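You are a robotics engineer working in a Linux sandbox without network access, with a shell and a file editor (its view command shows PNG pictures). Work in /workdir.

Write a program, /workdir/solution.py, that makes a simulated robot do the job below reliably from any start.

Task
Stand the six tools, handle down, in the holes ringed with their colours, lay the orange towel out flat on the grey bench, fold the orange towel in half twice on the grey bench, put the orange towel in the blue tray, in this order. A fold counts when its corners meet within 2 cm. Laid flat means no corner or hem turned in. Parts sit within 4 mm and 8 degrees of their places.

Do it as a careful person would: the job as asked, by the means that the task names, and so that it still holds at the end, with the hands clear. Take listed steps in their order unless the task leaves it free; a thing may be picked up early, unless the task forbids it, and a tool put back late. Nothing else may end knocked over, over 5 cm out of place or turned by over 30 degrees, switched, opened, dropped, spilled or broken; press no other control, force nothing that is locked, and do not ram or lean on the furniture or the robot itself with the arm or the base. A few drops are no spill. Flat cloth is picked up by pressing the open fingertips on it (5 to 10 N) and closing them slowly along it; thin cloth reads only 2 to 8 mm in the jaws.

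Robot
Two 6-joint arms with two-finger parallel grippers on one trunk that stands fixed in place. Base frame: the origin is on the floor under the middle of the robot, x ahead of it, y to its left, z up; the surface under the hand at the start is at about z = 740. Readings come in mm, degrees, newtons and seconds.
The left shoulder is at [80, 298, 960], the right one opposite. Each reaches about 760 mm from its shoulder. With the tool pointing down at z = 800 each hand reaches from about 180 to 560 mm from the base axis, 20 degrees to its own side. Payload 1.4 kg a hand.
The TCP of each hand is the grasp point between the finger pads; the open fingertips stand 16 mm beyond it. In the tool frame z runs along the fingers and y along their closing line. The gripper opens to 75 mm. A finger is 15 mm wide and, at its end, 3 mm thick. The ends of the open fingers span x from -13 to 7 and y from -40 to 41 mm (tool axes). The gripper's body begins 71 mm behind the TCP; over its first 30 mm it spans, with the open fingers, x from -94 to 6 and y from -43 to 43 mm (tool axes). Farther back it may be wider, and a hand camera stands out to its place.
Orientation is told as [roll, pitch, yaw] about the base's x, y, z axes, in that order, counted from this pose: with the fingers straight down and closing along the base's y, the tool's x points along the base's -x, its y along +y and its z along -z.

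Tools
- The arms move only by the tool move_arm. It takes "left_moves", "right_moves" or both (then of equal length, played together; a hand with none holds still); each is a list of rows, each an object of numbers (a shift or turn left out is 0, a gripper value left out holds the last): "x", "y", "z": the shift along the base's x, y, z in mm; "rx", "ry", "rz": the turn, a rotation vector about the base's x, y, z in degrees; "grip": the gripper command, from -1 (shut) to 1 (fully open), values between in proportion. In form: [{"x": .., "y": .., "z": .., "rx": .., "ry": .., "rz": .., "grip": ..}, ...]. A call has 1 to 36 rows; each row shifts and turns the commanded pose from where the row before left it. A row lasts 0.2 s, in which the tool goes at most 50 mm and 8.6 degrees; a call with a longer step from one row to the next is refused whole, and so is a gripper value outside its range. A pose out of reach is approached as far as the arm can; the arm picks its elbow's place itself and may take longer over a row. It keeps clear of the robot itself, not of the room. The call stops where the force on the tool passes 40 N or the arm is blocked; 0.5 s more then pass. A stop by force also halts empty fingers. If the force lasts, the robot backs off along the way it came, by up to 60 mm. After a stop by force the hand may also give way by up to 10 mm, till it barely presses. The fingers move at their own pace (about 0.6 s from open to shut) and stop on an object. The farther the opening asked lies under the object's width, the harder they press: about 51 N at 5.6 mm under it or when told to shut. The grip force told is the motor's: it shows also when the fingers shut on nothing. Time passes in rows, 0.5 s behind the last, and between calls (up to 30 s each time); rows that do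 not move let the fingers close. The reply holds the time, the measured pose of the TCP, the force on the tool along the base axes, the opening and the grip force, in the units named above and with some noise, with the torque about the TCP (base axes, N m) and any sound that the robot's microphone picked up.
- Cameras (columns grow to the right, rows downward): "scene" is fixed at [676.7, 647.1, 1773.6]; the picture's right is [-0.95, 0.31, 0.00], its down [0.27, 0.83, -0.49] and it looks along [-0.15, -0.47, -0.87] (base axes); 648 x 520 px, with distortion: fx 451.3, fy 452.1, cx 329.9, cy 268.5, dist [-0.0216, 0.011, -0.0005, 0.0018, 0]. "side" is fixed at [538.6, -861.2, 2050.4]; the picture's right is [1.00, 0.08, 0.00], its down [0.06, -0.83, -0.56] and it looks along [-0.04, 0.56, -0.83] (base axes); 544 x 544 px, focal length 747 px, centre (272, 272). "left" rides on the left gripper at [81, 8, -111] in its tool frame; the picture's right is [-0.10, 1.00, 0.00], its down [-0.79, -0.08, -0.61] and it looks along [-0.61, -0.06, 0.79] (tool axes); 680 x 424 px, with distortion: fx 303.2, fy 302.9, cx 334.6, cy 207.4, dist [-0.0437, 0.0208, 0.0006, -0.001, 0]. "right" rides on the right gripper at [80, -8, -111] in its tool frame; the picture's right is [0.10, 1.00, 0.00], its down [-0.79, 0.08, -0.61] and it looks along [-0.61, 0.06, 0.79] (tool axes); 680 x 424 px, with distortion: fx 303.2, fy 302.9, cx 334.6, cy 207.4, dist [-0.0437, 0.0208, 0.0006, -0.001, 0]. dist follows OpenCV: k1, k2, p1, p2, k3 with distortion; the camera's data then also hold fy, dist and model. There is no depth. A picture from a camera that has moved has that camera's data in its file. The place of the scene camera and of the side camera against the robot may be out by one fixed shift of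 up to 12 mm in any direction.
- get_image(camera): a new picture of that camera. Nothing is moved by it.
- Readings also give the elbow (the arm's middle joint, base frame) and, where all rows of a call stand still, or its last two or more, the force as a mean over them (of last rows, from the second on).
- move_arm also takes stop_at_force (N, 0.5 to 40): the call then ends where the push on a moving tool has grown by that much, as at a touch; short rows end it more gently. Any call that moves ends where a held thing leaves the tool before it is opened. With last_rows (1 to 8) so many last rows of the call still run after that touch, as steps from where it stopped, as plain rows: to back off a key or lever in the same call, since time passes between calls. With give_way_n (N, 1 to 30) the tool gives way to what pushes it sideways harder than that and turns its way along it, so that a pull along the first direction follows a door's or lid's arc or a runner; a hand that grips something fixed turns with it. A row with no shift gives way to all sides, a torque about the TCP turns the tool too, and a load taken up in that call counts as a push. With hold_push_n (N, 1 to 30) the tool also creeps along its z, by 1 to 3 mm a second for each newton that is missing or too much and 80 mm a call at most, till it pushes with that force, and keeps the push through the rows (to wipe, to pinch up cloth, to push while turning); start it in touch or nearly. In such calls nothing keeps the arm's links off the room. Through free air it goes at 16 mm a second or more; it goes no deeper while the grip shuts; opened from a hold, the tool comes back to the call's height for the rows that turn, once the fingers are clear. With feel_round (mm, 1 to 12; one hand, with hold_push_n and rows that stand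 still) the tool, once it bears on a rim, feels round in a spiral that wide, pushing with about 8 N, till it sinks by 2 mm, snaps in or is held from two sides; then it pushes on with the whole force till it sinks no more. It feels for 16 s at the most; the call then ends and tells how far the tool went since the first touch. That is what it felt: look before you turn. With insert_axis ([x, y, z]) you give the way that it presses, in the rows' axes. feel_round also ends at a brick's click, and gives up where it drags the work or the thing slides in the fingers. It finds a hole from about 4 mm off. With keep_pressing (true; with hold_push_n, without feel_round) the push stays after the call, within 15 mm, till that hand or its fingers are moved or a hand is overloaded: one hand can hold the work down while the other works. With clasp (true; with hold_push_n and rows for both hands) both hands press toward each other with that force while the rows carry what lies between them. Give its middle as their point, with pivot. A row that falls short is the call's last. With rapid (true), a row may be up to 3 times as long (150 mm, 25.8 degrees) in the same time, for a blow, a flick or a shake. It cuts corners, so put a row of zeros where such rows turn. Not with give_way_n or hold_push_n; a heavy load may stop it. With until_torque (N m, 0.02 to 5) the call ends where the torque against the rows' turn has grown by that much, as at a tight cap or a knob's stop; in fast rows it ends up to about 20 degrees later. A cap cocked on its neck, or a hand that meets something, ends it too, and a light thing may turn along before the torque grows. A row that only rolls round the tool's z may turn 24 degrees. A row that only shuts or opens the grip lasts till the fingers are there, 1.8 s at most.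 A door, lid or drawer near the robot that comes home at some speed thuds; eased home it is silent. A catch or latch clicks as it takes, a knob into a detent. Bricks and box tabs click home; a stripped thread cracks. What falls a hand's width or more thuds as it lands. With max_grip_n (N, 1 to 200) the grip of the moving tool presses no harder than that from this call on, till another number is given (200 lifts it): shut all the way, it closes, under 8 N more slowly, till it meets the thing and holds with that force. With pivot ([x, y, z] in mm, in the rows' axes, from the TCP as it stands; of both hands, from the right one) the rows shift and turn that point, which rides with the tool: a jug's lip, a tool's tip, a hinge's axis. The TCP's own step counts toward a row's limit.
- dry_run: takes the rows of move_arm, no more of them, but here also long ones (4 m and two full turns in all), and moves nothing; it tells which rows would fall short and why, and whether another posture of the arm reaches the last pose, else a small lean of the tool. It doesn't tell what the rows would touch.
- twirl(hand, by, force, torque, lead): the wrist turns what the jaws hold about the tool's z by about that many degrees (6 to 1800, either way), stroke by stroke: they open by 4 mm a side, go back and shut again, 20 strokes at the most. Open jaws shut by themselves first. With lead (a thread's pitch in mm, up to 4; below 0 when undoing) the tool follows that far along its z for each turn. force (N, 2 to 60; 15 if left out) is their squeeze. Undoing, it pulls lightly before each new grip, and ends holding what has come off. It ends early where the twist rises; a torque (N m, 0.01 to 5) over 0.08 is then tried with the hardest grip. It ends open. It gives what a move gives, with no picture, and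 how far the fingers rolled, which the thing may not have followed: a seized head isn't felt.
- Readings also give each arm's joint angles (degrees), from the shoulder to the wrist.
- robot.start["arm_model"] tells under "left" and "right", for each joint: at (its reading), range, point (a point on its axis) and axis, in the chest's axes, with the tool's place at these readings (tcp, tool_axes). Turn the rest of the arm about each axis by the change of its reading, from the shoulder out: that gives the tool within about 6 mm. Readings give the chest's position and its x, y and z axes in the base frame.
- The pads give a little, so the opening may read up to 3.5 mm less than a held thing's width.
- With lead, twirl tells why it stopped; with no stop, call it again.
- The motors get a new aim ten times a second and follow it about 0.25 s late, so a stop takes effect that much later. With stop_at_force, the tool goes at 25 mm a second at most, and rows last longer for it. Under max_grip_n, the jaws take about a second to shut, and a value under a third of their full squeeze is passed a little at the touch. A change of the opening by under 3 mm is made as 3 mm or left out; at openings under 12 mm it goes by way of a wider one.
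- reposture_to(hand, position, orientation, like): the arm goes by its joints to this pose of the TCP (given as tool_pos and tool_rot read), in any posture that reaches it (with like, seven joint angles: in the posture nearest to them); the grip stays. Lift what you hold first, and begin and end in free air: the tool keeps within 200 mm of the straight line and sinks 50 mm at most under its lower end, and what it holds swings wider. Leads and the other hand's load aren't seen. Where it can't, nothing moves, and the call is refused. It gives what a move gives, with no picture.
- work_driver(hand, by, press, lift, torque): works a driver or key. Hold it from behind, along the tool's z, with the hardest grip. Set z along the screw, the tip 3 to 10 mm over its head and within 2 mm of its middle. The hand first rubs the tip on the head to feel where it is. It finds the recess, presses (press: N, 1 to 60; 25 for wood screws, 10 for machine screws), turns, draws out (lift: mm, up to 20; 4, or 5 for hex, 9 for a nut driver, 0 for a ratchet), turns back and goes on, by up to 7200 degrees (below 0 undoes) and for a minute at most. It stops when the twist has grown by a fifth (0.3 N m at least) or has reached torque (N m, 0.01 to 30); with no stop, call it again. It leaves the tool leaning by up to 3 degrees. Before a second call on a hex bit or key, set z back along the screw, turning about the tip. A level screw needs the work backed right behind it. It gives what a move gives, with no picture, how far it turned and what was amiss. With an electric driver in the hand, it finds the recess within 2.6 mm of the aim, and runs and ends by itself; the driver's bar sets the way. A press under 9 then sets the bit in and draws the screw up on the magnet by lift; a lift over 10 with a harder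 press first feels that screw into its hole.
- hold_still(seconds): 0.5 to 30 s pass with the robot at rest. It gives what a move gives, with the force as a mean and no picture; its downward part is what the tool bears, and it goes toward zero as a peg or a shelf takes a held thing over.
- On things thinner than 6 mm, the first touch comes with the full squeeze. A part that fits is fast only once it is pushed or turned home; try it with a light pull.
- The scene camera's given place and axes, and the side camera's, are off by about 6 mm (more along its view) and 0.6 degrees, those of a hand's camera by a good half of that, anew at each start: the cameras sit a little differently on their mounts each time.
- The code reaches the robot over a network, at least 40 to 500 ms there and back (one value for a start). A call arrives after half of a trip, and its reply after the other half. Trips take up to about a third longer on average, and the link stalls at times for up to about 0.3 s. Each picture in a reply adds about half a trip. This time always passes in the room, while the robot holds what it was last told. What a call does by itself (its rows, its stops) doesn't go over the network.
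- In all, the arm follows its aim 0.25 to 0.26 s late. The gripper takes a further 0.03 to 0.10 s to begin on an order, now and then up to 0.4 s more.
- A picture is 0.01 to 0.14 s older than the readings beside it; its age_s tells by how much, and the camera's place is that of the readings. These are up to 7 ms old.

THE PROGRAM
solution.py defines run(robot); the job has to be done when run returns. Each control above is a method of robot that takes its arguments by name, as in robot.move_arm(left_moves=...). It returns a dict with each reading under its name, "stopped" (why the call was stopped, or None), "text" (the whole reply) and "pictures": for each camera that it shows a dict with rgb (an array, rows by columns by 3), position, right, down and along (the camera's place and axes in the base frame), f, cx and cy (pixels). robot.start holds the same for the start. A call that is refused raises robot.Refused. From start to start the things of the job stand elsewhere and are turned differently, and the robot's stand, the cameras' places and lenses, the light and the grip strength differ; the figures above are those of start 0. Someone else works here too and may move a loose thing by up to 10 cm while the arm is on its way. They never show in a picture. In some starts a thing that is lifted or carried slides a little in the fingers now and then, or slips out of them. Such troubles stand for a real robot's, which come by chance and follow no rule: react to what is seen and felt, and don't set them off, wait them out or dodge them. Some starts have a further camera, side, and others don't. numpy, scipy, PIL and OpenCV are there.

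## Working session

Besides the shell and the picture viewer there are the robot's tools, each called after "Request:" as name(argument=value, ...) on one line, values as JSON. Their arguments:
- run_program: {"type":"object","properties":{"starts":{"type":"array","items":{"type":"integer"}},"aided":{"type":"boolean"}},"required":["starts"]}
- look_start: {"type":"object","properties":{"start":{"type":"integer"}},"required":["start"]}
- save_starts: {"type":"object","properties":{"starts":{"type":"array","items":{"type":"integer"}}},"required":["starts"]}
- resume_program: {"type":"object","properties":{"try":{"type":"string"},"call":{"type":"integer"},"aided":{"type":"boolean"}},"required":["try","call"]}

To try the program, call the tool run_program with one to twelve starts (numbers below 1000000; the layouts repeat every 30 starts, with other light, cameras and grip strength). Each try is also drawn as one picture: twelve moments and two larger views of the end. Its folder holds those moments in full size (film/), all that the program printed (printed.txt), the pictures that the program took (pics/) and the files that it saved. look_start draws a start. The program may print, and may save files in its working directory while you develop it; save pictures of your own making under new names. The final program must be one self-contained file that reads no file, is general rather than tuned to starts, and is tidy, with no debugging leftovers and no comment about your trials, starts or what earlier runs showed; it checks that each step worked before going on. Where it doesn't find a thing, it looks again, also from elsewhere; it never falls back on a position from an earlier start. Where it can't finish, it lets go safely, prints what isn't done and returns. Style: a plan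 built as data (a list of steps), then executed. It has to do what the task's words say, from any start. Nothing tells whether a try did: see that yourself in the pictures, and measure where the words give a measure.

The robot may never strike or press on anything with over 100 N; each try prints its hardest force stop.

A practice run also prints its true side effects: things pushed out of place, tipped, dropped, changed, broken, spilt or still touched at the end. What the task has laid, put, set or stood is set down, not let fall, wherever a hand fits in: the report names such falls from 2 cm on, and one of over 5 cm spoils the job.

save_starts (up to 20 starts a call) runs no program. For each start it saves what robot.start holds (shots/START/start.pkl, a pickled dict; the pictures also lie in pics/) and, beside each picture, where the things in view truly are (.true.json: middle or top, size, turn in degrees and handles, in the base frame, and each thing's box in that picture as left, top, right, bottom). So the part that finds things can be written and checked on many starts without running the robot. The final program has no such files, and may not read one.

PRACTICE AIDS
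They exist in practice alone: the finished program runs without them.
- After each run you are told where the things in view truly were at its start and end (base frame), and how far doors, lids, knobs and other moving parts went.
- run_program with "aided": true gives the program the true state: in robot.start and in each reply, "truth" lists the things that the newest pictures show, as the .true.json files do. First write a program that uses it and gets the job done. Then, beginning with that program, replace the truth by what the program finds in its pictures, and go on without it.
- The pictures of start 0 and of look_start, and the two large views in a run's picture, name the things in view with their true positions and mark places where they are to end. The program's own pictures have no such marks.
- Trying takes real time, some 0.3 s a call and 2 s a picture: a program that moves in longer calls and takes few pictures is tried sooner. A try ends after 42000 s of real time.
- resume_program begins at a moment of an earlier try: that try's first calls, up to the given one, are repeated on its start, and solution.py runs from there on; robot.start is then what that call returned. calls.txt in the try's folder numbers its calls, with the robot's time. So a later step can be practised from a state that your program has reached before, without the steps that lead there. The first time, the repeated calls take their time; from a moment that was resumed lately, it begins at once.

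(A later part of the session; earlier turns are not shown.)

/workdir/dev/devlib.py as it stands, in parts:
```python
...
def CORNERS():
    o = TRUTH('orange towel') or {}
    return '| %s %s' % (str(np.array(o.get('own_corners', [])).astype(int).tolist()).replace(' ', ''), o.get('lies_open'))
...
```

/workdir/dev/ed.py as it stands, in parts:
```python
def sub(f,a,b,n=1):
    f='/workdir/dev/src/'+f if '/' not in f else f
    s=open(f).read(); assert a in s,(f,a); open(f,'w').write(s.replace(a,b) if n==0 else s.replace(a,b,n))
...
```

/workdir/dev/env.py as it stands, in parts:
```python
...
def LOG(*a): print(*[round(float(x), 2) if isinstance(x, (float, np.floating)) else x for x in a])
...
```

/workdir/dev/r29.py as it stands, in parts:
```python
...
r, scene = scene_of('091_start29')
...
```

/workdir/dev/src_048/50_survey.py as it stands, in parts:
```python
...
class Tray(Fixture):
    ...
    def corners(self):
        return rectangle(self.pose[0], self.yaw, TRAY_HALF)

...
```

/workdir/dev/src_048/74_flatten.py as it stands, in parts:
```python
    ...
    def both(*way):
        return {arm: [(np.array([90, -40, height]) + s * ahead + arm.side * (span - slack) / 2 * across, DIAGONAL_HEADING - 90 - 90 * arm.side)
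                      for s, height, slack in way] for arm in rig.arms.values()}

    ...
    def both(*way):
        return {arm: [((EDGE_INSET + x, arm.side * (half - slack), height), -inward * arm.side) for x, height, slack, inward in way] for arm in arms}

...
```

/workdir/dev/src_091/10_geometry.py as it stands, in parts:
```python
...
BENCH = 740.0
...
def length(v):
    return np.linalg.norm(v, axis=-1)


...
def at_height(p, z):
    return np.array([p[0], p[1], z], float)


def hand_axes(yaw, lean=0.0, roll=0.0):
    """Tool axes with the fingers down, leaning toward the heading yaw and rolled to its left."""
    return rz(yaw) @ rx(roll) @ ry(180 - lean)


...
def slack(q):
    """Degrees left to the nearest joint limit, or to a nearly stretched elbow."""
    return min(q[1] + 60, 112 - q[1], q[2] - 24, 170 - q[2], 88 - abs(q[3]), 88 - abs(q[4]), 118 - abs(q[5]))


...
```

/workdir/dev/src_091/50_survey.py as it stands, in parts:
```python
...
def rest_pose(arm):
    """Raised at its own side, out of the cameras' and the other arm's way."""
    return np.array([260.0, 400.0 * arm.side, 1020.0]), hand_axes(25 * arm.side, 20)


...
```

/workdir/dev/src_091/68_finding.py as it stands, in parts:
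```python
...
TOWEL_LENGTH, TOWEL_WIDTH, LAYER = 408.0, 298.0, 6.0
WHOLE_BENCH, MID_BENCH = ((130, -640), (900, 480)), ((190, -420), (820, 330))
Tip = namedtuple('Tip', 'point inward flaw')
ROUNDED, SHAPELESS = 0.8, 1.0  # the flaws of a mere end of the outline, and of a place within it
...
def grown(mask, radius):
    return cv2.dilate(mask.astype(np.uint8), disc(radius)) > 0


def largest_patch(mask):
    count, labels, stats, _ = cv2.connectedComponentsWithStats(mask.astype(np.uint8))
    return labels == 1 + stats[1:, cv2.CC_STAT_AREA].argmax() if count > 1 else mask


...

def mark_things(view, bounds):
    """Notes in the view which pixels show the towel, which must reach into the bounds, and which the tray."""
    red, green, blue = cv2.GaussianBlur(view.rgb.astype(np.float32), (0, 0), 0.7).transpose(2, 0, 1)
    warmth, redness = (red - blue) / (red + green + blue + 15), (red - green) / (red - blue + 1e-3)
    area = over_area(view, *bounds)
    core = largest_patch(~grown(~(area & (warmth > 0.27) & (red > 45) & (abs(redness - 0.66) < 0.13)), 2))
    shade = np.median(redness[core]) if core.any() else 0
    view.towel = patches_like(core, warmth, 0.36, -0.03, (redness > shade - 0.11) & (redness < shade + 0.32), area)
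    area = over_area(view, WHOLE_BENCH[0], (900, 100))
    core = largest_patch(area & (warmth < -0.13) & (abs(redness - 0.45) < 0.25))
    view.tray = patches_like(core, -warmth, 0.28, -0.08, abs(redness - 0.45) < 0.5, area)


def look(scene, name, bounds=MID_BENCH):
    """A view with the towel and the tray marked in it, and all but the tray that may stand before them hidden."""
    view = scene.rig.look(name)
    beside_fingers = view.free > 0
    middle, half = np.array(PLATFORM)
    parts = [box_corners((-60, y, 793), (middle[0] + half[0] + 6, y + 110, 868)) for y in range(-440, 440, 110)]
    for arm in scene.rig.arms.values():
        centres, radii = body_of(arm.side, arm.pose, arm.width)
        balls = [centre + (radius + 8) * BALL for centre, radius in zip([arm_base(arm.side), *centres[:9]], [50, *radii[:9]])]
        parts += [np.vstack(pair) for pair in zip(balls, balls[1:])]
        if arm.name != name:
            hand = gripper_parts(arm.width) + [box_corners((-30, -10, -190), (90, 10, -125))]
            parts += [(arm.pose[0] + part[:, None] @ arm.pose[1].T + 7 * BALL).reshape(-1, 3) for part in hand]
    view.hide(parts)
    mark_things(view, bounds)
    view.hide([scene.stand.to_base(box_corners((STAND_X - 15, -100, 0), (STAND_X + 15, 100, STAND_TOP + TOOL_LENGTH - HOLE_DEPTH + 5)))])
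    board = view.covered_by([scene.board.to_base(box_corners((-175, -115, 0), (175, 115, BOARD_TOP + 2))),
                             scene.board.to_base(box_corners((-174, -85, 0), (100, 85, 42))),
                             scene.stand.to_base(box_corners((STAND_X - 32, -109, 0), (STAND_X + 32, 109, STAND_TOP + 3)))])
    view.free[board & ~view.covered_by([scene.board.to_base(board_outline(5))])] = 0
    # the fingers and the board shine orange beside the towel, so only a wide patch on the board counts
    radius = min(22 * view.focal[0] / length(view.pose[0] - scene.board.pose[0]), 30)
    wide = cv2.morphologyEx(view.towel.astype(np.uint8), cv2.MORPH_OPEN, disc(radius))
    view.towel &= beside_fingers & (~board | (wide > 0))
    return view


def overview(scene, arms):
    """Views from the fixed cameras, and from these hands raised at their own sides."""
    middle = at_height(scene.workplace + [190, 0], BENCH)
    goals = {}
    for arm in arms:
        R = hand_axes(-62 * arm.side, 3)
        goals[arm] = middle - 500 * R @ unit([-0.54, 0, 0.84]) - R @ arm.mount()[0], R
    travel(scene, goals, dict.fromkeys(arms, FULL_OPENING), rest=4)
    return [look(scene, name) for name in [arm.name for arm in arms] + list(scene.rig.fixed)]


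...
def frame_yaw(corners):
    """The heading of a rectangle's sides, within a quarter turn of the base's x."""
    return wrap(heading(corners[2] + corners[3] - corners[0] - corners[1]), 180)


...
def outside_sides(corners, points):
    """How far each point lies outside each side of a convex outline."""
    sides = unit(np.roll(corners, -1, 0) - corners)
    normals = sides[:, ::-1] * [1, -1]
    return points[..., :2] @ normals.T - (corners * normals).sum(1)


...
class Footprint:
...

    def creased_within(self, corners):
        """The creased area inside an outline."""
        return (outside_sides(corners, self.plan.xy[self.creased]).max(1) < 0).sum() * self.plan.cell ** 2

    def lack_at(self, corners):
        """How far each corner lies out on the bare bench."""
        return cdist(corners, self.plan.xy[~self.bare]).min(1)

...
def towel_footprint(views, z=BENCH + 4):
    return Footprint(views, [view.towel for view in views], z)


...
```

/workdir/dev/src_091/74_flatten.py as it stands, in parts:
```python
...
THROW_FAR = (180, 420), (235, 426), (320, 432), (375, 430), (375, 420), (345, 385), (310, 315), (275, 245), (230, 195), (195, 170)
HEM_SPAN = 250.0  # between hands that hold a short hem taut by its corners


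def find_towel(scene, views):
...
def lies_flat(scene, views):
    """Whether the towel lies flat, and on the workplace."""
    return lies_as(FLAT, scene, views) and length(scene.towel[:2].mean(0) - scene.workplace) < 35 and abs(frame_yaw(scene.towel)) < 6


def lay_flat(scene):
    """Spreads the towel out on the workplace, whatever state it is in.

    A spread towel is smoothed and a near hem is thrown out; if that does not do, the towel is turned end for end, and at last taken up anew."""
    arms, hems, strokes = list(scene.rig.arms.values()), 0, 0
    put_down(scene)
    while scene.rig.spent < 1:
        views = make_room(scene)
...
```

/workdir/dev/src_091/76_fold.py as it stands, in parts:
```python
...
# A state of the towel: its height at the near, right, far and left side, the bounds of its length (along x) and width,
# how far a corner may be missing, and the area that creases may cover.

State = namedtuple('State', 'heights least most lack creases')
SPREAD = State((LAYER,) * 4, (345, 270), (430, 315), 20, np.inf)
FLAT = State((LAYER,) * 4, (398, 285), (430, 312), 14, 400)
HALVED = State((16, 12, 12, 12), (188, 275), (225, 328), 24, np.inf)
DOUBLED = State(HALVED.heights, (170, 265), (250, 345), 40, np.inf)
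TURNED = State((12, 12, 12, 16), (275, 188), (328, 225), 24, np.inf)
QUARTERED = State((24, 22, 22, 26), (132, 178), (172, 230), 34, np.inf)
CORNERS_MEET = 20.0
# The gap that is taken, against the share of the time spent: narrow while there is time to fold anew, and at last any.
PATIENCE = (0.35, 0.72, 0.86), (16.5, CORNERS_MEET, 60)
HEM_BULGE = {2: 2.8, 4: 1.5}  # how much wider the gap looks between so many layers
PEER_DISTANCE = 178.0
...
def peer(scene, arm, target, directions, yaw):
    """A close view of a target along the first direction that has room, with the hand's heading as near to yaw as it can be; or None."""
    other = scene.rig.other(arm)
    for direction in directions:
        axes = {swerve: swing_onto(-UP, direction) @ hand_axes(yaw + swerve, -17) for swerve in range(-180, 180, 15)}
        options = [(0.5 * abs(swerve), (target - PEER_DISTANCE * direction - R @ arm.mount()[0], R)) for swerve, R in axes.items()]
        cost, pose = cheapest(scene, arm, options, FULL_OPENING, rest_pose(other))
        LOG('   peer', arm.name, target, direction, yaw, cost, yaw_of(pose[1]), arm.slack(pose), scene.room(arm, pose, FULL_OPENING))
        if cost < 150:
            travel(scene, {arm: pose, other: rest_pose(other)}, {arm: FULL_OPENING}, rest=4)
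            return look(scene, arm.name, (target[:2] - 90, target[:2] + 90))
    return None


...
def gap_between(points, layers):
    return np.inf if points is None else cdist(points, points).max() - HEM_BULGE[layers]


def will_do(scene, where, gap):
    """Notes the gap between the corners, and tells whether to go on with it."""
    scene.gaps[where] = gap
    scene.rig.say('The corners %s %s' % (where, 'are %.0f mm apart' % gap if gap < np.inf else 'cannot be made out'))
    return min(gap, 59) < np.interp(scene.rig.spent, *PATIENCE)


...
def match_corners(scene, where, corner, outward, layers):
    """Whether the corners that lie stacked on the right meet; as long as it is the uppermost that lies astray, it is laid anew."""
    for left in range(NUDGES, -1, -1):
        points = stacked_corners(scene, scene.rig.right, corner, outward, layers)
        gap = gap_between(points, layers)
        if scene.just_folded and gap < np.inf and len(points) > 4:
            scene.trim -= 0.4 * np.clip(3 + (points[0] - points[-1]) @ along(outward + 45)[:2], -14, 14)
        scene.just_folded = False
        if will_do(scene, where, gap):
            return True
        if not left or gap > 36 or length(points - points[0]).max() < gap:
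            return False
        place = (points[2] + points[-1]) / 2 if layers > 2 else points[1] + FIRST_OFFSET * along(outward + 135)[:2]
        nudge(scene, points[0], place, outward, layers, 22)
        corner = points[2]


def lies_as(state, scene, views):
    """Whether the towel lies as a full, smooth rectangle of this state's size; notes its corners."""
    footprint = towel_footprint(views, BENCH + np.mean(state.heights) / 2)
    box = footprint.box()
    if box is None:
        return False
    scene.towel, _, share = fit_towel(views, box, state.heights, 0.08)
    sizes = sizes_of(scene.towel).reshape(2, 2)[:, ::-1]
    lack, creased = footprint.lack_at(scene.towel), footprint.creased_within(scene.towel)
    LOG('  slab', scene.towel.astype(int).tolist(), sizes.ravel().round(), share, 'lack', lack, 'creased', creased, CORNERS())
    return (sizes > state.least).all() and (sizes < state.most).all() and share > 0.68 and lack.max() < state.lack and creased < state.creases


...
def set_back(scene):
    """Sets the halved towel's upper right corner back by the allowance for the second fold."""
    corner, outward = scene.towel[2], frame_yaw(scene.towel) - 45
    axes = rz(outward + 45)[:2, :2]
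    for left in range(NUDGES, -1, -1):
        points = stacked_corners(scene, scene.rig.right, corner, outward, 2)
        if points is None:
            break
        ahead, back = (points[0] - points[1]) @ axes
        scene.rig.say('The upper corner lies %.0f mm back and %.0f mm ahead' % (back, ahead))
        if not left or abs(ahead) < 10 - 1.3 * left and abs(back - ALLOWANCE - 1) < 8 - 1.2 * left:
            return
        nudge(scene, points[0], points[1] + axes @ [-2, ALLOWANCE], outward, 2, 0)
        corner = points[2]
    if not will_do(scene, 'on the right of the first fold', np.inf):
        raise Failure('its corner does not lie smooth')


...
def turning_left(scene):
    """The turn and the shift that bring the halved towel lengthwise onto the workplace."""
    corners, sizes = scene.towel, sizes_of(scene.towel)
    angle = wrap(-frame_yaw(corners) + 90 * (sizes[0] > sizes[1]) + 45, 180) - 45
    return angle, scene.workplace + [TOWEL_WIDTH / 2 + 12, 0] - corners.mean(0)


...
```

```bash
cd /workdir/dev; cat src/40_arms.py src/65_reach.py; grep -n "def watching_pose" -A22 src/60_tools.py
```

```text
# ---------------------------------------------------------------- arms

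FULL_OPENING = 75.0
FINGERTIPS = np.array([[5.8, -39.0, 13.5], [5.8, 39.0, 13.5]])
# How far the command must lead each joint before it moves, upward and downward in angle.
FRICTION = np.array([[0.3, 1.5, 0.85, 1.3, 1.1, 0.85], [-0.3, -1.45, -1.35, -1.3, -1.1, -0.85]])
GEAR_PLAY = np.array([0.25, 0.0, 0.0, 0.0, 0.1, 0.1])
STIFFNESS = np.array([80.0, 80.0, 80.0, 10.0, 10.0, 10.0])  # N m for one radian
JOINT_RANGE = np.array([[-170, -80, 19, -87, -87, -117], [170, 115, 172, 87, 87, 117]])
WRIST_LEAD = np.array([0.0, 0.0, 0.0, 0.6, 0.6, 0.6])  # rows by which the slow wrist is led
# Spread of an arm's errors: six joint offsets, the camera's shift and turn, the wrist's sag.
ARM_ERROR_SPREAD = np.array([1.0, 1.0, 1.2, 2.0, 2.0, 2.0, 3.5, 3.5, 3.5, 0.35, 0.35, 0.35, 0.4])

# Cuts through a finger: tool z, the x of its slanting edge, its thickness.
FINGER_CUTS = ((16, -7, 3), (-10, -29, 9), (-32, -49, 15), (-42, -65, 19), (-55, -95, 24), (-70, -97, 27))


def box_corners(low, high):
    return np.array([[x, y, z] for x in (low[0], high[0]) for y in (low[1], high[1]) for z in (low[2], high[2])], float)


def gripper_parts(opening):
    """Convex parts of the hand, each by its corners in the tool's frame."""
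    parts = [box_corners((-94, -43, -101), (6, 43, -71)), box_corners((-80, -35, -200), (-8, 35, -101)), box_corners((72, -20, -134), (96, 20, -109))]
    for side in (-1, 1):
        cuts = [[(x, side * (opening / 2 + y), z) for x in (7, edge) for y in (0, thickness)] for z, edge, thickness in FINGER_CUTS]
        parts += [np.array(a + b, float) for a, b in zip(cuts, cuts[1:])]
    return parts


@lru_cache(maxsize=None)
def gripper_points(opening, count=5):
    """Points all over the hand, in the tool's frame."""
    pairs = [(a, b) for part in gripper_parts(opening) for k, a in enumerate(part) for b in part[k + 1:]]
    return np.unique(np.round([a + s * (b - a) for a, b in pairs for s in np.linspace(0, 1, count)]), axis=0)


def body_of(side, pose, opening):
    """Centres and radii of balls that cover the hand and its arm."""
    q = inverse(side, *pose)
    (shoulder, elbow, pitch, wrist), _ = arm_chain(side, q)
    crook = elbow + rz(q[0]) @ ry(q[1] + q[2]) @ [-60, 0, 0]
    motor = wrist + rz(q[0]) @ ry(q[1:4].sum()) @ [-66, 0, 0]
    links = [(shoulder + elbow) / 2, elbow, *np.linspace(crook, pitch, 5), wrist, motor]
    hand = pose[0] + gripper_points(5 * round(opening / 5), 3) @ pose[1].T
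    return np.vstack([links, hand]), np.append([35, 45, 40, 36, 36, 38, 50, 42, 46], np.zeros(len(hand)))


class Arm:
    """One arm: what it reads, what it was told, and its calibration."""

    def __init__(self, name, start):
        self.name, self.side = name, SIDES[name]
        self.errors = np.zeros(len(ARM_ERROR_SPREAD))
        self.q, self.way = None, np.zeros(6)
        self.read(start)
        self.aim = self.q.copy()
        p, R = forward(self.side, self.q)
        C, axes = camera_pose(start['pictures'][name])
        self.given_mount = R.T @ (C - p), R.T @ axes

    def read(self, reply):
        R = Rotation.from_euler('xyz', reply[self.name + '_tool_rot'], degrees=True).as_matrix() @ hand_axes(0)
        self.note(inverse(self.side, np.array(reply[self.name + '_tool_pos']), R))
        self.width, self.posture = reply[self.name + '_gripper_width'], list(reply[self.name + '_joint angles'])
        self.force = np.array(reply.get(self.name + '_mean force', reply[self.name + '_ft_force']))

    def read_picture(self, picture):
        C, axes = camera_pose(picture)
        R = axes @ self.given_mount[1].T
        self.note(inverse(self.side, C - R @ self.given_mount[0], R))

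    def note(self, q):
        if self.q is not None:
            self.way = np.clip(self.way + (q - self.q) / np.maximum(GEAR_PLAY, 0.2), -1, 1)
        self.q = q

    def true_joints(self, q, way=0.0, errors=None):
        errors = self.errors if errors is None else errors
        reach = UPPER_ARM * np.sin(np.radians(q[1])) + FOREARM * np.sin(np.radians(q[1] + q[2] - ELBOW_BEND))
        sag = np.array([0, 0.0013 * (reach - 300), 0, (0.9 + errors[12]) * np.sin(np.radians(q[1:4].sum())), 0, 0])
        return q + errors[:6] + sag - GEAR_PLAY * way

    def joints_for(self, pose):
        q = inverse(self.side, *pose)
        return 2 * q - self.true_joints(q)

    def slack(self, pose):
        q = self.joints_for(pose)
        return slack(q) if q[2] > ELBOW_BEND + 3 else q[2] - 24 - length(forward(self.side, self.true_joints(q))[0] - pose[0]) / 3

    @property
    def pose(self):
        return forward(self.side, self.true_joints(self.q, self.way))

    def mount(self, errors=None):
        return nudged(self.given_mount, (self.errors if errors is None else errors)[6:12])

    def camera(self, pose=None, errors=None):
        (p, R), (C, axes) = pose or self.pose, self.mount(errors)
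        return p + R @ C, R @ axes

    def hide_gripper(self, view):
        """Marks the fingers and the gripper's body as not to be read in this hand's picture."""
        half = self.width / 2
        parts = [[(x, y, z) for x, z in ((9, -69), (-90, -69), (9, -90)) for y in (-60, 60)]]
        for s in (-1, 1):
            parts.append([(x, s * (half + y), z) for x, z, thick in ((8, 17, 4), (-5, 17, 4), (8, -8, 7), (-22, -8, 7)) for y in (-0.5, thick)])
            parts.append([(x, s * (half + y), z) for x, z, thick in ((8, -8, 7), (-22, -8, 7), (9, -50, 19), (9, -70, 21), (-72, -70, 21))
                          for y in (-0.5, thick)])
        for part in parts:
            hull = cv2.convexHull(np.round(view.project(part, self.mount())).astype(np.int32))
            cv2.fillConvexPoly(view.free, hull, 0)
        view.free = cv2.erode(view.free, np.ones((3, 3)))

    def lean_for(self, q, force):
        """How far the command must lie beyond the joints for the tool to push with this force."""
        return np.degrees(np.degrees(jacobian(self.side, q)[:3].T @ force / 1000) / STIFFNESS)

    def aims(self, track):
        """Commands, one for each row, that take the joints along a track in spite of their friction."""
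        where, lead, out = self.q.copy(), np.clip(self.aim - self.q, FRICTION[1], FRICTION[0]), []
        for k, q in enumerate(track):
            step = q - where
            moves = abs(step) > 0.12
            lead = np.where(moves, np.where(step > 0, FRICTION[0], FRICTION[1]), lead)
            where = np.where(moves, q, where)
            out.append(where + lead + WRIST_LEAD * (track[min(k + 1, len(track) - 1)] - q))
        return out


def pose_between(a, b, share):
    return a[0] + share * (b[0] - a[0]), turn(share * turn_of(b[1] @ a[1].T)) @ a[1]


class Rig:
    """Both arms and all cameras."""

    def __init__(self, robot):
        self.robot = robot
        self.arms = {name: Arm(name, robot.start) for name in SIDES}
        self.left, self.right = self.arms['left'], self.arms['right']
        self.fixed = {name: camera_pose(p) for name, p in robot.start['pictures'].items() if name not in SIDES}
        self.stopped, self.time, self.began = None, 0.0, time.monotonic()

    @property
    def spent(self):
        """The share of the time allowed that has passed."""
        return max(self.time / TIME_LIMIT, (time.monotonic() - self.began) / WALL_TIME_LIMIT)

    def say(self, text):
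        print('%5.0f s  %s.' % (self.time, text))

    def other(self, arm):
        return self.right if arm is self.left else self.left

    def look(self, name):
        picture = self.robot.get_image(camera=name)['pictures'][name]
        if name in self.fixed:
            return View(name, picture, self.fixed[name])
        arm = self.arms[name]
        arm.read_picture(picture)
        view = View(name, picture, arm.camera())
        view.joints = arm.q, arm.way
        arm.hide_gripper(view)
        return view

    def play(self, aims, grips=None, rest=0, **options):
        """Sends joint commands, a list for each arm, as rows; grips lists an opening (mm) or None for each of them.

        Commands that the robot finds out of reach are left out."""
        grips, count = grips or {}, len(next(iter(aims.values())))
        aims = {arm: np.clip(track, *JOINT_RANGE) for arm, track in aims.items()}
        rows, owners = {arm: [] for arm in aims}, []
        last = {arm: forward(arm.side, arm.aim) for arm in aims}
        for k in range(count):
            poses = {arm: forward(arm.side, aims[arm][k]) for arm in aims}
            steps = {arm: np.append(poses[arm][0] - last[arm][0], turn_of(poses[arm][1] @ last[arm][1].T)) for arm in aims}
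            parts = 1 + int(max(max(length(s[:3]) / 49, length(s[3:]) / 8.5) for s in steps.values()) / (3 if options.get('rapid') else 1))
            for arm in aims:
                row = dict(zip(('x', 'y', 'z', 'rx', 'ry', 'rz'), (steps[arm] / parts).tolist()))
                if arm in grips and grips[arm][k] is not None:
                    row['grip'] = float(np.clip(2 * grips[arm][k] / FULL_OPENING - 1, -1, 1))
                rows[arm] += [row] * parts
            last, owners = poses, owners + [k] * parts
        for first in range(0, len(owners) + rest, 36):
            try:
                reply = self.robot.move_arm(**{arm.name + '_moves': (rows[arm] + [{}] * rest)[first:first + 36] for arm in aims}, **options)
            except self.robot.Refused as refusal:
                raise Failure('a move was refused: %s' % refusal)
            self.take(reply)
            short = [int(number) for key in reply if 'out of reach' in key for number in re.findall(r'\d+', str(reply[key]))[:1]]
            if self.stopped or short:
                break
        stopped = self.stopped
        for arm in aims:
            arm.aim = np.clip(arm.q, *JOINT_RANGE) if stopped or short else aims[arm][-1]
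            if short and not stopped or arm.posture[3] < ELBOW_BEND:
                self.restate(arm)
        self.stopped = stopped
        if short and not stopped:
            k = owners[min(first + min(short), len(owners)) - 1] + 2
            if k < count:
                return self.play({arm: aims[arm][k:] for arm in aims}, {arm: grips[arm][k:] for arm in grips}, rest, **options)
        return not self.stopped

    def take(self, reply):
        self.stopped, self.time = reply['stopped'], reply['t']
        for arm in self.arms.values():
            arm.read(reply)

    def restate(self, arm):
        """Rows only tell changes; this gives an arm's command anew as a whole, with the elbow bent the usual way."""
        p, R = forward(arm.side, arm.aim)
        angles = Rotation.from_matrix(R @ hand_axes(0).T).as_euler('xyz', degrees=True)
        like = np.array(arm.posture)
        like[[1, 3, 4]] = arm.aim[1:4]
        try:
            self.take(self.robot.reposture_to(hand=arm.name, position=p.tolist(), orientation=angles.tolist(), like=like.tolist()))
        except self.robot.Refused as refusal:
            self.say('The %s arm keeps its command: %s' % (arm.name, refusal))
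            LOG('TROUBLE refused', refusal)

    def tracks(self, paths, speed, straight=True):
        """Joint tracks, row by row, through the waypoints of each arm.

        All arms pass their waypoints together; with no speed given, they pass one in each row."""
        poses = {arm: [arm.pose, *path] for arm, path in paths.items()}
        joints = {arm: np.array([arm.joints_for(pose) for pose in poses[arm]]) for arm in paths}
        rows = np.max([[1 + int(max(length(b[0] - a[0]) / (0.2 * speed), length(turn_of(b[1] @ a[1].T)) / 6.5, abs(step).max() / 7)) if speed else 1
                        for a, b, step in zip(poses[arm], poses[arm][1:], np.diff(joints[arm], axis=0))] for arm in paths], axis=0)
        legs = [(k, (row + 1) / count) for k, count in enumerate(rows) for row in range(count)]
        return {arm: [arm.joints_for(pose_between(poses[arm][k], poses[arm][k + 1], s)) if straight else q[k] + s * (q[k + 1] - q[k])
                      for k, s in legs] for arm, q in joints.items()}

    def move(self, paths, speed=160.0, straight=True, openings=None, rest=1, push=None):
        """Moves the arms through their waypoints, setting the openings at the outset and pushing as told all along."""
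        aims, options = {}, {} if speed else {'rapid': True}
        for arm, track in self.tracks(paths, speed, straight).items():
            aims[arm] = [a + (0 if push is None else arm.lean_for(q, push)) for a, q in zip(arm.aims(track), track)]
        grips = {arm: [opening] * len(aims[arm]) for arm, opening in (openings or {}).items()}
        return self.play(aims, grips, rest, **options)

    def grip(self, arms, openings, rest=0, **options):
        """Takes the fingers through a list of openings, one for each row, with the arms at rest."""
        return self.play({arm: [arm.aim] * len(openings) for arm in arms}, {arm: openings for arm in arms}, rest, **options)

    def settle(self, goals, tolerance=1.5, point=np.zeros(3), weights=(1, 1, 1), tries=5, swing=True):
        """Works the joints free of their friction until a point of each tool is at its goal; tells the largest miss."""
        for done in range(tries + 1):
            aims, worst = {}, 0.0
            for arm, goal in goals.items():
                p, R = arm.pose
                miss = np.append((goal[0] + goal[1] @ point - p - R @ point) * weights, turn_of(goal[1] @ R.T))
                worst = max(worst, length(miss[:3]))
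                if length(miss[:3]) < tolerance and length(miss[3:]) < 1.5 + tolerance / 2:
                    continue
                J = jacobian(arm.side, arm.q)
                J[:3] = (J[:3] + np.radians(np.cross(J[3:].T, R @ point)).T) * np.array(weights)[:, None]
                free, scale = np.array([swing] + [True] * 5), np.array([1, 1, 1, 0.6, 0.6, 0.6])
                for _ in range(2):
                    A = J * scale[:, None] * free
                    step = np.linalg.solve(A.T @ A + np.diag([0.6, 0.6, 0.6, 0.05, 0.05, 0.02]), A.T @ (miss * scale))
                    free = abs(step) > [0.12, 0.15, 0.15, 0.05, 0.05, 0.3]
                lead = arm.aim - arm.q
                needed = np.where(step > 0, FRICTION[0], FRICTION[1]) * 0.9
                needed = np.where(lead / needed > 0.75, lead, needed)
                aims[arm] = [arm.q + np.where(free, step + needed, 0.6 * lead)]
            if not aims or done == tries:
                break
            if not self.play(aims, rest=2):
                return np.inf
        return worst


# ---------------------------------------------------------------- choosing poses and ways that are clear

ROOM_WANTED, SLACK_WANTED = 9.0, 7.0


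def tips_at(point, R):
    """The pose in which the ends of the fingers are at this point, with their lowest corner at its height."""
    return point - 16 * R[:, 2] + 7 * abs(R[2, 0]) * UP, R


def tips_of(pose):
    return pose[0] - tips_at(np.zeros(3), pose[1])[0]


def yaw_of(R):
    """The heading that the hand has once it is set upright."""
    return wrap(heading((swing_onto(R[:, 2], -UP) @ R)[:, 1]) - 90)


def cheapest(scene, arm, options, opening, other, lifts=(0,), but=None):
    """The cost and pose of the best of the options (cost, pose); want of reach or room, at each of the lifts, adds to the cost."""
    best = (np.inf, None)
    for cost, pose in sorted(options, key=lambda option: option[0]):
        if cost >= best[0]:
            break
        cost += 10 * max(SLACK_WANTED - min(arm.slack(raised(pose, lift)) for lift in lifts), 0) ** 1.5
        cost += 6 * max(abs(arm.joints_for(pose)[4]) - 55, 0)
        if cost < best[0]:
            cost += 6 * max(ROOM_WANTED - min(scene.room(arm, raised(pose, lift), opening, other, but) for lift in lifts), 0) ** 1.5
            best = min(best, (cost, pose), key=lambda b: b[0])
    return best


def nearest_pose(scene, arm, point, R, opening, other=None, last=None, most_change=180):
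    """The cost and pose with the fingertips at the point that is turned least from R, and from the last one, yet in reach and clear."""
    out, options = heading(point - arm_base(arm.side)), []
    for lean in range(-16, 90, 8):
        for roll in (0, -15, 15, -30, 30):
            tilt = turn(roll * along(out)) @ turn(-lean * along(out + 90))
            for swerve in range(-90, 91, 15):
                axes = tilt @ rz(swerve) @ R
                change = 0 if last is None else np.degrees(np.arccos(np.clip((np.trace(axes @ last.T) - 1) / 2, -1, 1)))
                cost = abs(swerve) + 0.5 * abs(lean) + 0.8 * abs(roll) + 0.3 * change + 4 * max(change - most_change, 0)
                options.append((cost, tips_at(point, axes)))
    return cheapest(scene, arm, options, opening, other)


def free_pose(scene, arm, *wish):
    cost, pose = nearest_pose(scene, arm, *wish)
    if cost > 400:
        raise Failure('the %s hand has no room or reach there' % arm.name)
    return pose


def find_way(scene, goals, openings):
    """The room to spare and the waypoints of a way that is high and wide enough to be clear."""
    rig = scene.rig
    widths = {arm: max(arm.width, openings.get(arm, 0)) for arm in goals}
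    best = (-np.inf, None)
    for height, apart in ((70, 0), (70, 50), (130, 0), (130, 60), (200, 0), (200, 100), (270, 0), (270, 140)):
        paths = {arm: [] for arm in goals}
        for arm, goal in goals.items():
            other = rig.other(arm)
            for pose, beside in ((arm.pose, other.pose), (goal, goals.get(other, other.pose))):
                tips = tips_of(pose)
                away = apart * along(heading(tips - tips_of(beside))) * (length(tips - tips_of(beside)) < 350)
                paths[arm].append(nearest_pose(scene, arm, at_height(tips + away, max(tips[2], BENCH + height)), pose[1], widths[arm])[1])
            paths[arm].append(goal)
        poses = {arm: [forward(arm.side, arm.true_joints(q)) for q in track] for arm, track in rig.tracks(paths, 160, straight=False).items()}
        rooms = [min(scene.room(arm, poses[arm][k], widths[arm], poses[rig.other(arm)][k] if len(goals) > 1 else rig.other(arm).pose)
                     for arm in goals) for k in range(len(next(iter(poses.values()))))]
        best = max(best, (min(rooms) - min(rooms[0], rooms[-1], 2 * ROOM_WANTED), paths), key=lambda b: b[0])
        if best[0] > -3:
            break
    LOG('   travel', height, apart, best[0], min(rooms))
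    return best


def travel(scene, goals, openings=None, rest=3):
    """Takes hands to their goals; if there is no clear way, empty hands first go to their rest, one after the other."""
    rig, openings = scene.rig, openings or {}
    spare, paths = find_way(scene, goals, openings)
    idle = [arm for arm in rig.arms.values() if not is_holding(arm)]
    while spare < -12 and idle:
        ways = {arm: find_way(scene, {arm: rest_pose(arm)}, {}) for arm in idle}
        arm = max(idle, key=lambda arm: ways[arm][0])
        idle.remove(arm)
        rig.move(ways[arm][1], straight=False, rest=2)
        spare, paths = find_way(scene, goals, openings)
    if spare < -25:
        raise Failure('there is no clear way for the arms')
    arrived = rig.move(paths, straight=False, openings=openings, rest=rest)
    if not arrived and 'held thing left' in rig.stopped:
        arrived = rig.move(find_way(scene, goals, openings)[1], straight=False, openings=openings, rest=rest)
    if not arrived or rest and any(length(arm.pose[0] - goal[0]) > 70 for arm, goal in goals.items()):
        raise Failure('an arm does not get through')


def free_poses(scene, places, last, most_change=180):
    """Free poses for hands that are to be at their places at the same time; last gives both hands' poses before."""
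    poses = dict(last)
    for checked in (False, True) if len(places) > 1 else (True,):
        for arm, place in places.items():
            poses[arm] = free_pose(scene, arm, *place, arm.width, poses[scene.rig.other(arm)] if checked else None, last[arm][1], most_change)
    return poses


def carry(scene, ways, speed=130.0, rest=1):
    """Takes the fingertips straight through points, each with the axes that the hand should have there."""
    rig = scene.rig
    last = {arm: arm.pose for arm in rig.arms.values()}
    ways = {arm: [(tips_of(arm.pose), arm.pose[1])] + way for arm, way in ways.items()}
    paths = {arm: [] for arm in ways}
    for k in range(1, len(next(iter(ways.values())))):
        steps = 1 + bool(speed) * int(max(max(length(way[k][0] - way[k - 1][0]) / 110, length(turn_of(way[k][1] @ way[k - 1][1].T)) / 40)
                                          for way in ways.values()))
        for share in np.arange(1, steps + 1) / steps:
            last = free_poses(scene, {arm: pose_between(way[k - 1], way[k], share) for arm, way in ways.items()}, last, 180 if speed else 17)
            for arm in ways:
                paths[arm].append(last[arm])
    LOG('   carry', {arm.name[0]: ' '.join('%d/%d/%d/%d' % (yaw_of(p[1]), np.degrees(np.arccos(np.clip(-p[1][2, 2], -1, 1))), arm.slack(p), scene.room(arm, p, arm.width, paths[rig.other(arm)][k] if len(paths) > 1 else None)) for k, p in enumerate(path)) for arm, path in paths.items()})
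    return rig.move(paths, speed, rest=rest)
230:def watching_pose(scene, colour):
231-    """Where the right hand sees a hole from the side, past the tools that stand."""
232-    stand, arm = scene.stand, scene.rig.right
233-    target, R = stand.to_base(stand.hole(colour) + 20 * UP), hand_axes(stand.yaw + 58, 50)
234-    poses = [(target - distance * R @ unit([-0.43, 0, 0.9]) - R @ arm.mount()[0], R) for distance in range(300, 520, 20)]
235-    return next((pose for pose in poses if arm.slack(pose) > 5), rest_pose(arm))
236-
237-
238-def upright_pose(held, end):
239-    """The hand's pose, in the stand's frame, that holds the tool upright with its handle's end at this place."""
240-    R = hand_axes(0, 90 - GRASP_LEAN)
241-    R = swing_onto(R @ held[1], UP) @ R
242-    return end - R @ held[0], R
243-
244-
245-def measure_held(scene, colour, held):
246-    """Looks at the held tool with both hands; returns its handle in the hand's frame, and the stand's frame if the left hand saw it."""
247-    rig, stand, arm = scene.rig, scene.stand, scene.rig.left
248-    views = [rig.look('right'), rig.look('left')]
249-    if not holds_tool(arm):
250-        raise Failure('it has slipped out of the fingers')
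251-    DUMP('held', ([copy.deepcopy(v) for v in views], stand, held, colour, arm))
252-    aside = stand.anchor(views[0])
```

```bash
cd /workdir/dev; grep -n "TIME_LIMIT" src/10_geometry.py src/*.py | head -4; cat > fix92.py <<'EOF'
from ed import *
# A
sub('60_tools.py', "if arm.slack(pose) > 5), rest_pose(arm))", "if arm.slack(pose) > 15), rest_pose(arm))")
# B, C
sub('76_fold.py', """# how far a corner may be missing, and the area that creases may cover.

State = namedtuple('State', 'heights least most lack creases')
SPREAD = State((LAYER,) * 4, (345, 270), (430, 315), 20, np.inf)
FLAT = State((LAYER,) * 4, (398, 285), (430, 312), 14, 400)
HALVED = State((16, 12, 12, 12), (188, 275), (225, 328), 24, np.inf)
DOUBLED = State(HALVED.heights, (170, 265), (250, 345), 40, np.inf)
TURNED = State((12, 12, 12, 16), (275, 188), (328, 225), 24, np.inf)
QUARTERED = State((24, 22, 22, 26), (132, 178), (172, 230), 34, np.inf)
CORNERS_MEET = 20.0
# The gap that is taken, against the share of the time spent: narrow while there is time to fold anew, and at last any.
PATIENCE = (0.35, 0.72, 0.86), (16.5, CORNERS_MEET, 60)
""", """# how far a corner may be missing, and the share of its outline that has to run straight.

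State = namedtuple('State', 'heights least most lack share')
SPREAD = State((LAYER,) * 4, (345, 270), (430, 315), 20, 0.68)
FLAT = State((LAYER,) * 4, (398, 285), (430, 312), 14, 0.68)
HALVED = State((16, 12, 12, 12), (188, 275), (225, 328), 24, 0.6)
DOUBLED = State(HALVED.heights, (170, 265), (250, 345), 40, 0.68)
TURNED = State((12, 12, 12, 16), (275, 188), (328, 225), 24, 0.6)
QUARTERED = State((24, 22, 22, 26), (132, 178), (172, 230), 34, 0.55)
CORNERS_MEET, GAP_WANTED = 20.0, 16.5
# The gap that is taken, against the share of the time spent: once there is no time to fold anew, any.
PATIENCE = (0.72, 0.86), (CORNERS_MEET, 60)
""")
sub('76_fold.py', """    lack, creased = footprint.lack_at(scene.towel), footprint.creased_within(scene.towel)
    LOG('  slab', scene.towel.astype(int).tolist(), sizes.ravel().round(), share, 'lack', lack, 'creased', creased, CORNERS())
    return (sizes > state.least).all() and (sizes < state.most).all() and share > 0.68 and lack.max() < state.lack and creased < state.creases
""", """    lack = footprint.lack_at(scene.towel)
    LOG('  slab', scene.towel.astype(int).tolist(), sizes.ravel().round(), share, 'lack', lack, CORNERS())
    return (sizes > state.least).all() and (sizes < state.most).all() and share > state.share and lack.max() < state.lack
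""")
sub('68_finding.py', """    def creased_within(self, corners):
        \"\"\"The creased area inside an outline.\"\"\"
        return (outside_sides(corners, self.plan.xy[self.creased]).max(1) < 0).sum() * self.plan.cell ** 2
""", """    def creased_within(self, corners, other=None):
        \"\"\"The creased area inside an outline; given another footprint, only what is creased in both.\"\"\"
        creased = self.creased & grown((other or self).creased, 3)
        return (outside_sides(corners, self.plan.xy[creased]).max(1) < 0).sum() * self.plan.cell ** 2
""")
sub('68_finding.py', """def overview(scene, arms):
    \"\"\"Views from the fixed cameras, and from these hands raised at their own sides.\"\"\"
    middle = at_height(scene.workplace + [190, 0], BENCH)
    goals = {}
    for arm in arms:
        R = hand_axes(-62 * arm.side, 3)
""", """def overview(scene, arms, aside=0.0):
    \"\"\"Views from the fixed cameras, and from these hands raised at their own sides, or farther aside.\"\"\"
    goals = {}
    for arm in arms:
        middle, R = at_height(scene.workplace + [190, aside * arm.side], BENCH), hand_axes(-62 * arm.side, 3)
""")
sub('74_flatten.py', """    \"\"\"Whether the towel lies flat, and on the workplace.\"\"\"
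    return lies_as(FLAT, scene, views) and length(scene.towel[:2].mean(0) - scene.workplace) < 35 and abs(frame_yaw(scene.towel)) < 6
""", """    \"\"\"Whether the towel lies flat, and on the workplace.

    The rim of an arm's shadow looks like a crease; so a few creases count only if they stay when the arms stand aside.\"\"\"
    if not lies_as(FLAT, scene, views) or length(scene.towel[:2].mean(0) - scene.workplace) > 35 or abs(frame_yaw(scene.towel)) > 6:
        return False
    footprint = towel_footprint(views)
    creased = footprint.creased_within(scene.towel)
    if SMOOTH < creased < RUMPLED:
        creased = footprint.creased_within(scene.towel, towel_footprint(overview(scene, scene.rig.arms.values(), 70)))
    return creased <= SMOOTH
""")
sub('74_flatten.py', """HEM_SPAN = 250.0  # between hands that hold a short hem taut by its corners
""", """HEM_SPAN = 250.0  # between hands that hold a short hem taut by its corners
SMOOTH, RUMPLED = 400.0, 4800.0  # the areas that creases cover
""")
# D
sub('68_finding.py', """def mark_things(view, bounds):
    \"\"\"Notes in the view which pixels show the towel, which must reach into the bounds, and which the tray.\"\"\"
""", """def mark_things(view, bounds, hues):
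    \"\"\"Notes in the view which pixels show the tray, and which the towel: it has one of the hues, and reaches into the bounds.\"\"\"
""")
sub('68_finding.py', """    core = largest_patch(~grown(~(area & (warmth > 0.27) & (red > 45) & (abs(redness - 0.66) < 0.13)), 2))
""", """    cores = [largest_patch(~grown(~(area & (warmth > 0.27) & (red > least) & (abs(redness - hue) < 0.13)), 2)) for least, hue in hues]
    core = next((core for core in cores if core.sum() >= 120), cores[0])
""")
sub('68_finding.py', "def look(scene, name, bounds=MID_BENCH):", "def look(scene, name, bounds=MID_BENCH, hues=(IN_LIGHT,)):")
sub('68_finding.py', "    mark_things(view, bounds)\n", "    mark_things(view, bounds, hues)\n")
sub('68_finding.py', "Tip = namedtuple('Tip'", "IN_LIGHT, IN_SHADE = (45, 0.66), (15, 0.76)  # the towel's least red, and its hue\nTip = namedtuple('Tip'")
sub('76_fold.py', "(target[:2] - 90, target[:2] + 90))", "(target[:2] - 90, target[:2] + 90), (IN_LIGHT, IN_SHADE))")
# E
sub('76_fold.py', """        if will_do(scene, where, gap):
            return True
        if not left or gap > 36 or length(points - points[0]).max() < gap:
            return False
""", """        if not left or not GAP_WANTED < gap < 36 or length(points - points[0]).max() < gap:
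            return will_do(scene, where, gap)
""")
sub('76_fold.py', "    return np.inf if points is None else cdist(points, points).max() - HEM_BULGE[layers]", "    return np.inf if points is None else max(cdist(points, points).max() - HEM_BULGE[layers], 0)")
sub('76_fold.py', "'The upper corner lies %.0f mm back and %.0f mm ahead' % (back, ahead)", "'The upper corner lies %d mm back and %d mm ahead' % (round(back), round(ahead))")
# G
sub('76_fold.py', """    \"\"\"The turn and the shift that bring the halved towel lengthwise onto the workplace.\"\"\"
""", """    \"\"\"The turn and the shift that bring the halved towel lengthwise onto the workplace, a little away from the standing tools.\"\"\"
""")
sub('76_fold.py', "scene.workplace + [TOWEL_WIDTH / 2 + 12, 0] - corners.mean(0)", "scene.workplace + [TOWEL_WIDTH / 2 + 12, -28] - corners.mean(0)")
EOF
python3 fix92.py && python3 final.py /workdir/dev/final_092.py; cat rp.py; cat r29.py; cat g1.py | head -60
```

```text
src/10_geometry.py:16:TIME_LIMIT, WALL_TIME_LIMIT = 5400.0, 30000.0  # s on the robot's clock and on the computer's, after which the towel is left as it is
src/10_geometry.py:16:TIME_LIMIT, WALL_TIME_LIMIT = 5400.0, 30000.0  # s on the robot's clock and on the computer's, after which the towel is left as it is
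src/40_arms.py:151:        return max(self.time / TIME_LIMIT, (time.monotonic() - self.began) / WALL_TIME_LIMIT)
unused top ['run']
unused methods []
unused attrs set()
2834 lines; longest 150 ; over 150: 0 ; over 160: 0
from env import *
import env
env.CORNERS = lambda: ''
env.STACK = lambda: ''
env.TRUTH = lambda *a: None
env._STATE = {'n': 0, 'truth': {}}
def num(f): return int(os.path.basename(f).split('_')[0])
def cam(f): return os.path.basename(f)[:-4].split('_')[-1]
def scene_of(run):
    r = Replay.__new__(Replay)
    n = run.split('start')[1]
    r.start = load('/workdir/shots/%s/start.pkl' % n)
    r.all = sorted([f for f in glob.glob('/workdir/runs/%s/pics/*.png' % run) if num(f)], key=num)
    r.files = list(r.all)
    scene = Scene(r); rig = scene.rig
    cache = '/tmp/scene_%s.pkl' % run
    if os.path.exists(cache):
        e, rig.fixed, bp, notches, rings = load(cache)
        for k in e: rig.arms[k].errors = e[k]
        scene.board, scene.stand = Board(bp, notches), Stand(bp, rings)
    else:
        views = []
        while True:
            # survey: fixed, left, rights, lefts; the last left before the next right is the hover
            if cam(r.files[1]) == 'right' and cam(r.files[0]) == 'left' and len(views) > 6: break
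            views.append(rig.look(cam(r.files[0])))
        log, env.LOG = env.LOG, lambda *a: None
        learn_from(scene, views); env.LOG = log
        pickle.dump(({k: a.errors for k, a in rig.arms.items()}, rig.fixed, scene.board.pose, scene.board.notches, scene.stand.rings), open(cache, 'wb'))
    scene.board.lying = {}; scene.stand.filled = set(COLOURS)
    return r, scene
def views_at(r, scene, numbers, bounds=MID_BENCH):
    fs = [f for f in r.all if num(f) in numbers]
    for f in fs:
        if cam(f) in SIDES: scene.rig.arms[cam(f)].read_picture(picture_of(f))
    r.files = list(fs)
    return [look(scene, cam(f), bounds) for f in fs]
def overviews(r):
    "numbers of the pictures of each overview of both hands"
    out = []
    for k, f in enumerate(r.all):
        if cam(f) == 'scene' and k > 2 and cam(r.all[k-1]) == 'right' and cam(r.all[k-2]) == 'left' and num(f) - num(r.all[k-2]) == 2:
            out.append([num(f)-2, num(f)-1, num(f)] + ([num(f)+1] if k + 1 < len(r.all) and cam(r.all[k+1]) == 'side' else []))
    return out
from rp import *
r, scene = scene_of('091_start29')
for ns in overviews(r):
    if 430 < ns[2] < 640:
        print(ns); vs = views_at(r, scene, ns)
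        if scene.tray is None: fit_tray(scene, vs[1:3]); scene.book_tray(); plan_workplace(scene)
        print(lies_flat(scene, vs), frame_yaw(scene.towel))
        if ns[2] == 461:
            ims=[]
            for v in vs[:2]:
                im=v.rgb.copy(); im[creases_in(v)]=(0,255,0); im[v.free==0]//=3
                for c in cv2.findContours(v.towel.astype(np.uint8),0,1)[0]: cv2.drawContours(im,[c],0,(255,255,255),1)
                ims+=[v.rgb[...,::-1],im[...,::-1]]
            mont(ims,'m.png',2)
# offline dry run with a drawn world
exec(open('/workdir/dev/f1.py').read().split("if __name__")[0])
CHECKPOINT=ORDER=lambda *a:None
PATIENCE=(0,1),(70,70)
def dry(s,verbose):
    global LOG
    sc,d=scene_of(s); fake(sc); rig=sc.rig; tr=d['blue tray']; W=dict(tray=Tray((*tr.get('centre',tr.get('top'))[:2],tr['yaw']+90)))
    for a in rig.arms.values(): a.q=a.joints_for(rest_pose(a)); a.aim=a.q.copy()
    A=np.array(d['orange towel']['own_corners'][2][:2]); c=np.array(d['orange towel']['centre'][:2])
    W['towel']=np.array([A,A+130*along(85)[:2],c+[0,110],c+[-90,20],c+[-50,-70],A+130*along(172)[:2]]);W['h']=6
    pics=rig.robot.start['pictures']
    def look_(n):
        v=View(n,dict(pics[n]),rig.fixed[n] if n in rig.fixed else rig.arms[n].camera()); im=np.full_like(v.rgb,100)
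        g=v.on_level(np.stack(np.meshgrid(np.arange(im.shape[1]),np.arange(im.shape[0])),-1)+.5,BENCH); g1=v.on_level(np.stack(np.meshgrid(np.arange(im.shape[1]),np.arange(im.shape[0])),-1)+.5,BENCH+30)
        plan=Plan((0,-700),(1000,600),1.0)
        for poly,h,col in ((W['tray'].corners,30,(30,70,130)),(W['towel'],W['h'],(170,85,35))):
            m=plan.fill(poly)
            for k in (0,.5,1): im[plan.read(m,g+(g1-g)*k*h/30)>.5]=col
        v.rgb=im
        if n in rig.arms: rig.arms[n].hide_gripper(v)
        return v
    rig.look=look_
    G=globals(); saved={}
    def hook(name,after=None,before=None):
        f=saved[name]=G[name]
        def g(*a,**k):
            before and before(); r=f(*a,**k); after and after(); return r
        G[name]=g
    o=lambda *p:sc.workplace+np.array(p,float)
    def tr_(): h=o(25,-170);u=along(40)[:2];v=along(130)[:2];e=h+350*u; W['towel']=np.array([e,e-70*u+70*v,h+60*u+50*v,h+60*u-50*v,e-70*u-70*v])
    def st(t,h=6): return lambda:W.update(towel=t(),h=h)
    hook('trail',before=tr_); hook('shift_tray',after=lambda:W.update(tray=Tray(sc.tray.place)))
    hook('trade_corner',before=st(lambda:np.array([o(20,200),o(20,-200),o(240,-85),o(180,-25),o(200,57)])-[0,sc.workplace[1]]))
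    hook('lay_near',after=st(lambda:rectangle(o(203,-12),2,(162,145))))
    hook('lay_far',after=st(lambda:rectangle(o(193,-13),-4,(190,148)))); hook('smooth',after=st(lambda:rectangle(o(203,3),2,(204,148))))
    def apex(): W['towel']=rectangle(o(150,2),1,(60,149)) if W['h']==6 else rectangle(o(150,0),-2,(58,102))
    hook('take_hem',after=apex)
    hook('fold_over',after=lambda:W.update(towel=rectangle(o(106,-4),-2,(102,154)),h=12) if W['h']==6 else W.update(towel=rectangle(o(133,0),-2,(77,102)),h=22))
    hook('turn_towel',after=st(lambda:rectangle(o(160,0),-2,(154,102)),12))
    hook('put_in_tray',after=st(lambda:rectangle(sc.tray.pose[0],0,(102,77)),22))
    saved['stretch']=G['stretch']; G['stretch']=lambda scene:(saved['stretch'](scene),450)[1]
    saved['TOWEL']=G['TOWEL']; G['TOWEL']=lambda:np.array([[900,900,0.]]*4)
    lines=[]; LOG=lambda *a:lines.append(' '.join(str(round(float(x),2) if isinstance(x,(float,np.floating)) else x) for x in a))
    t=time.time(); VAR.update(until=1,rng=np.random.default_rng(0))
    try: left=execute(sc,[Step('', lambda s: None, None, 1)] + [s._replace(tries=1) for s in build_plan(sc)[6:-1]])
    finally:
        G.update(saved)
        if verbose: print('\n'.join(l[:330] for l in lines))
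    import re
    worst=[(int(m[2]),int(m[3]),k) for k,l in enumerate(lines) if 'carry' in l or 'stages' in l for m in re.findall(r'(-?\d+)/(-?\d+)/(-?\d+)/(-?\d+)',l)]
    print(s,'left',[x.name for x in left][:1],[l[:80] for l in lines if 'TROUBLE' in l],'slack',min(worst),'room',min(w[1:] for w in worst),'travel',min((float(l.split()[-1]),k) for k,l in enumerate(lines) if 'travel' in l),round(time.time()-t))
for s in sys.argv[2:]: dry(int(s),int(sys.argv[1]))
```

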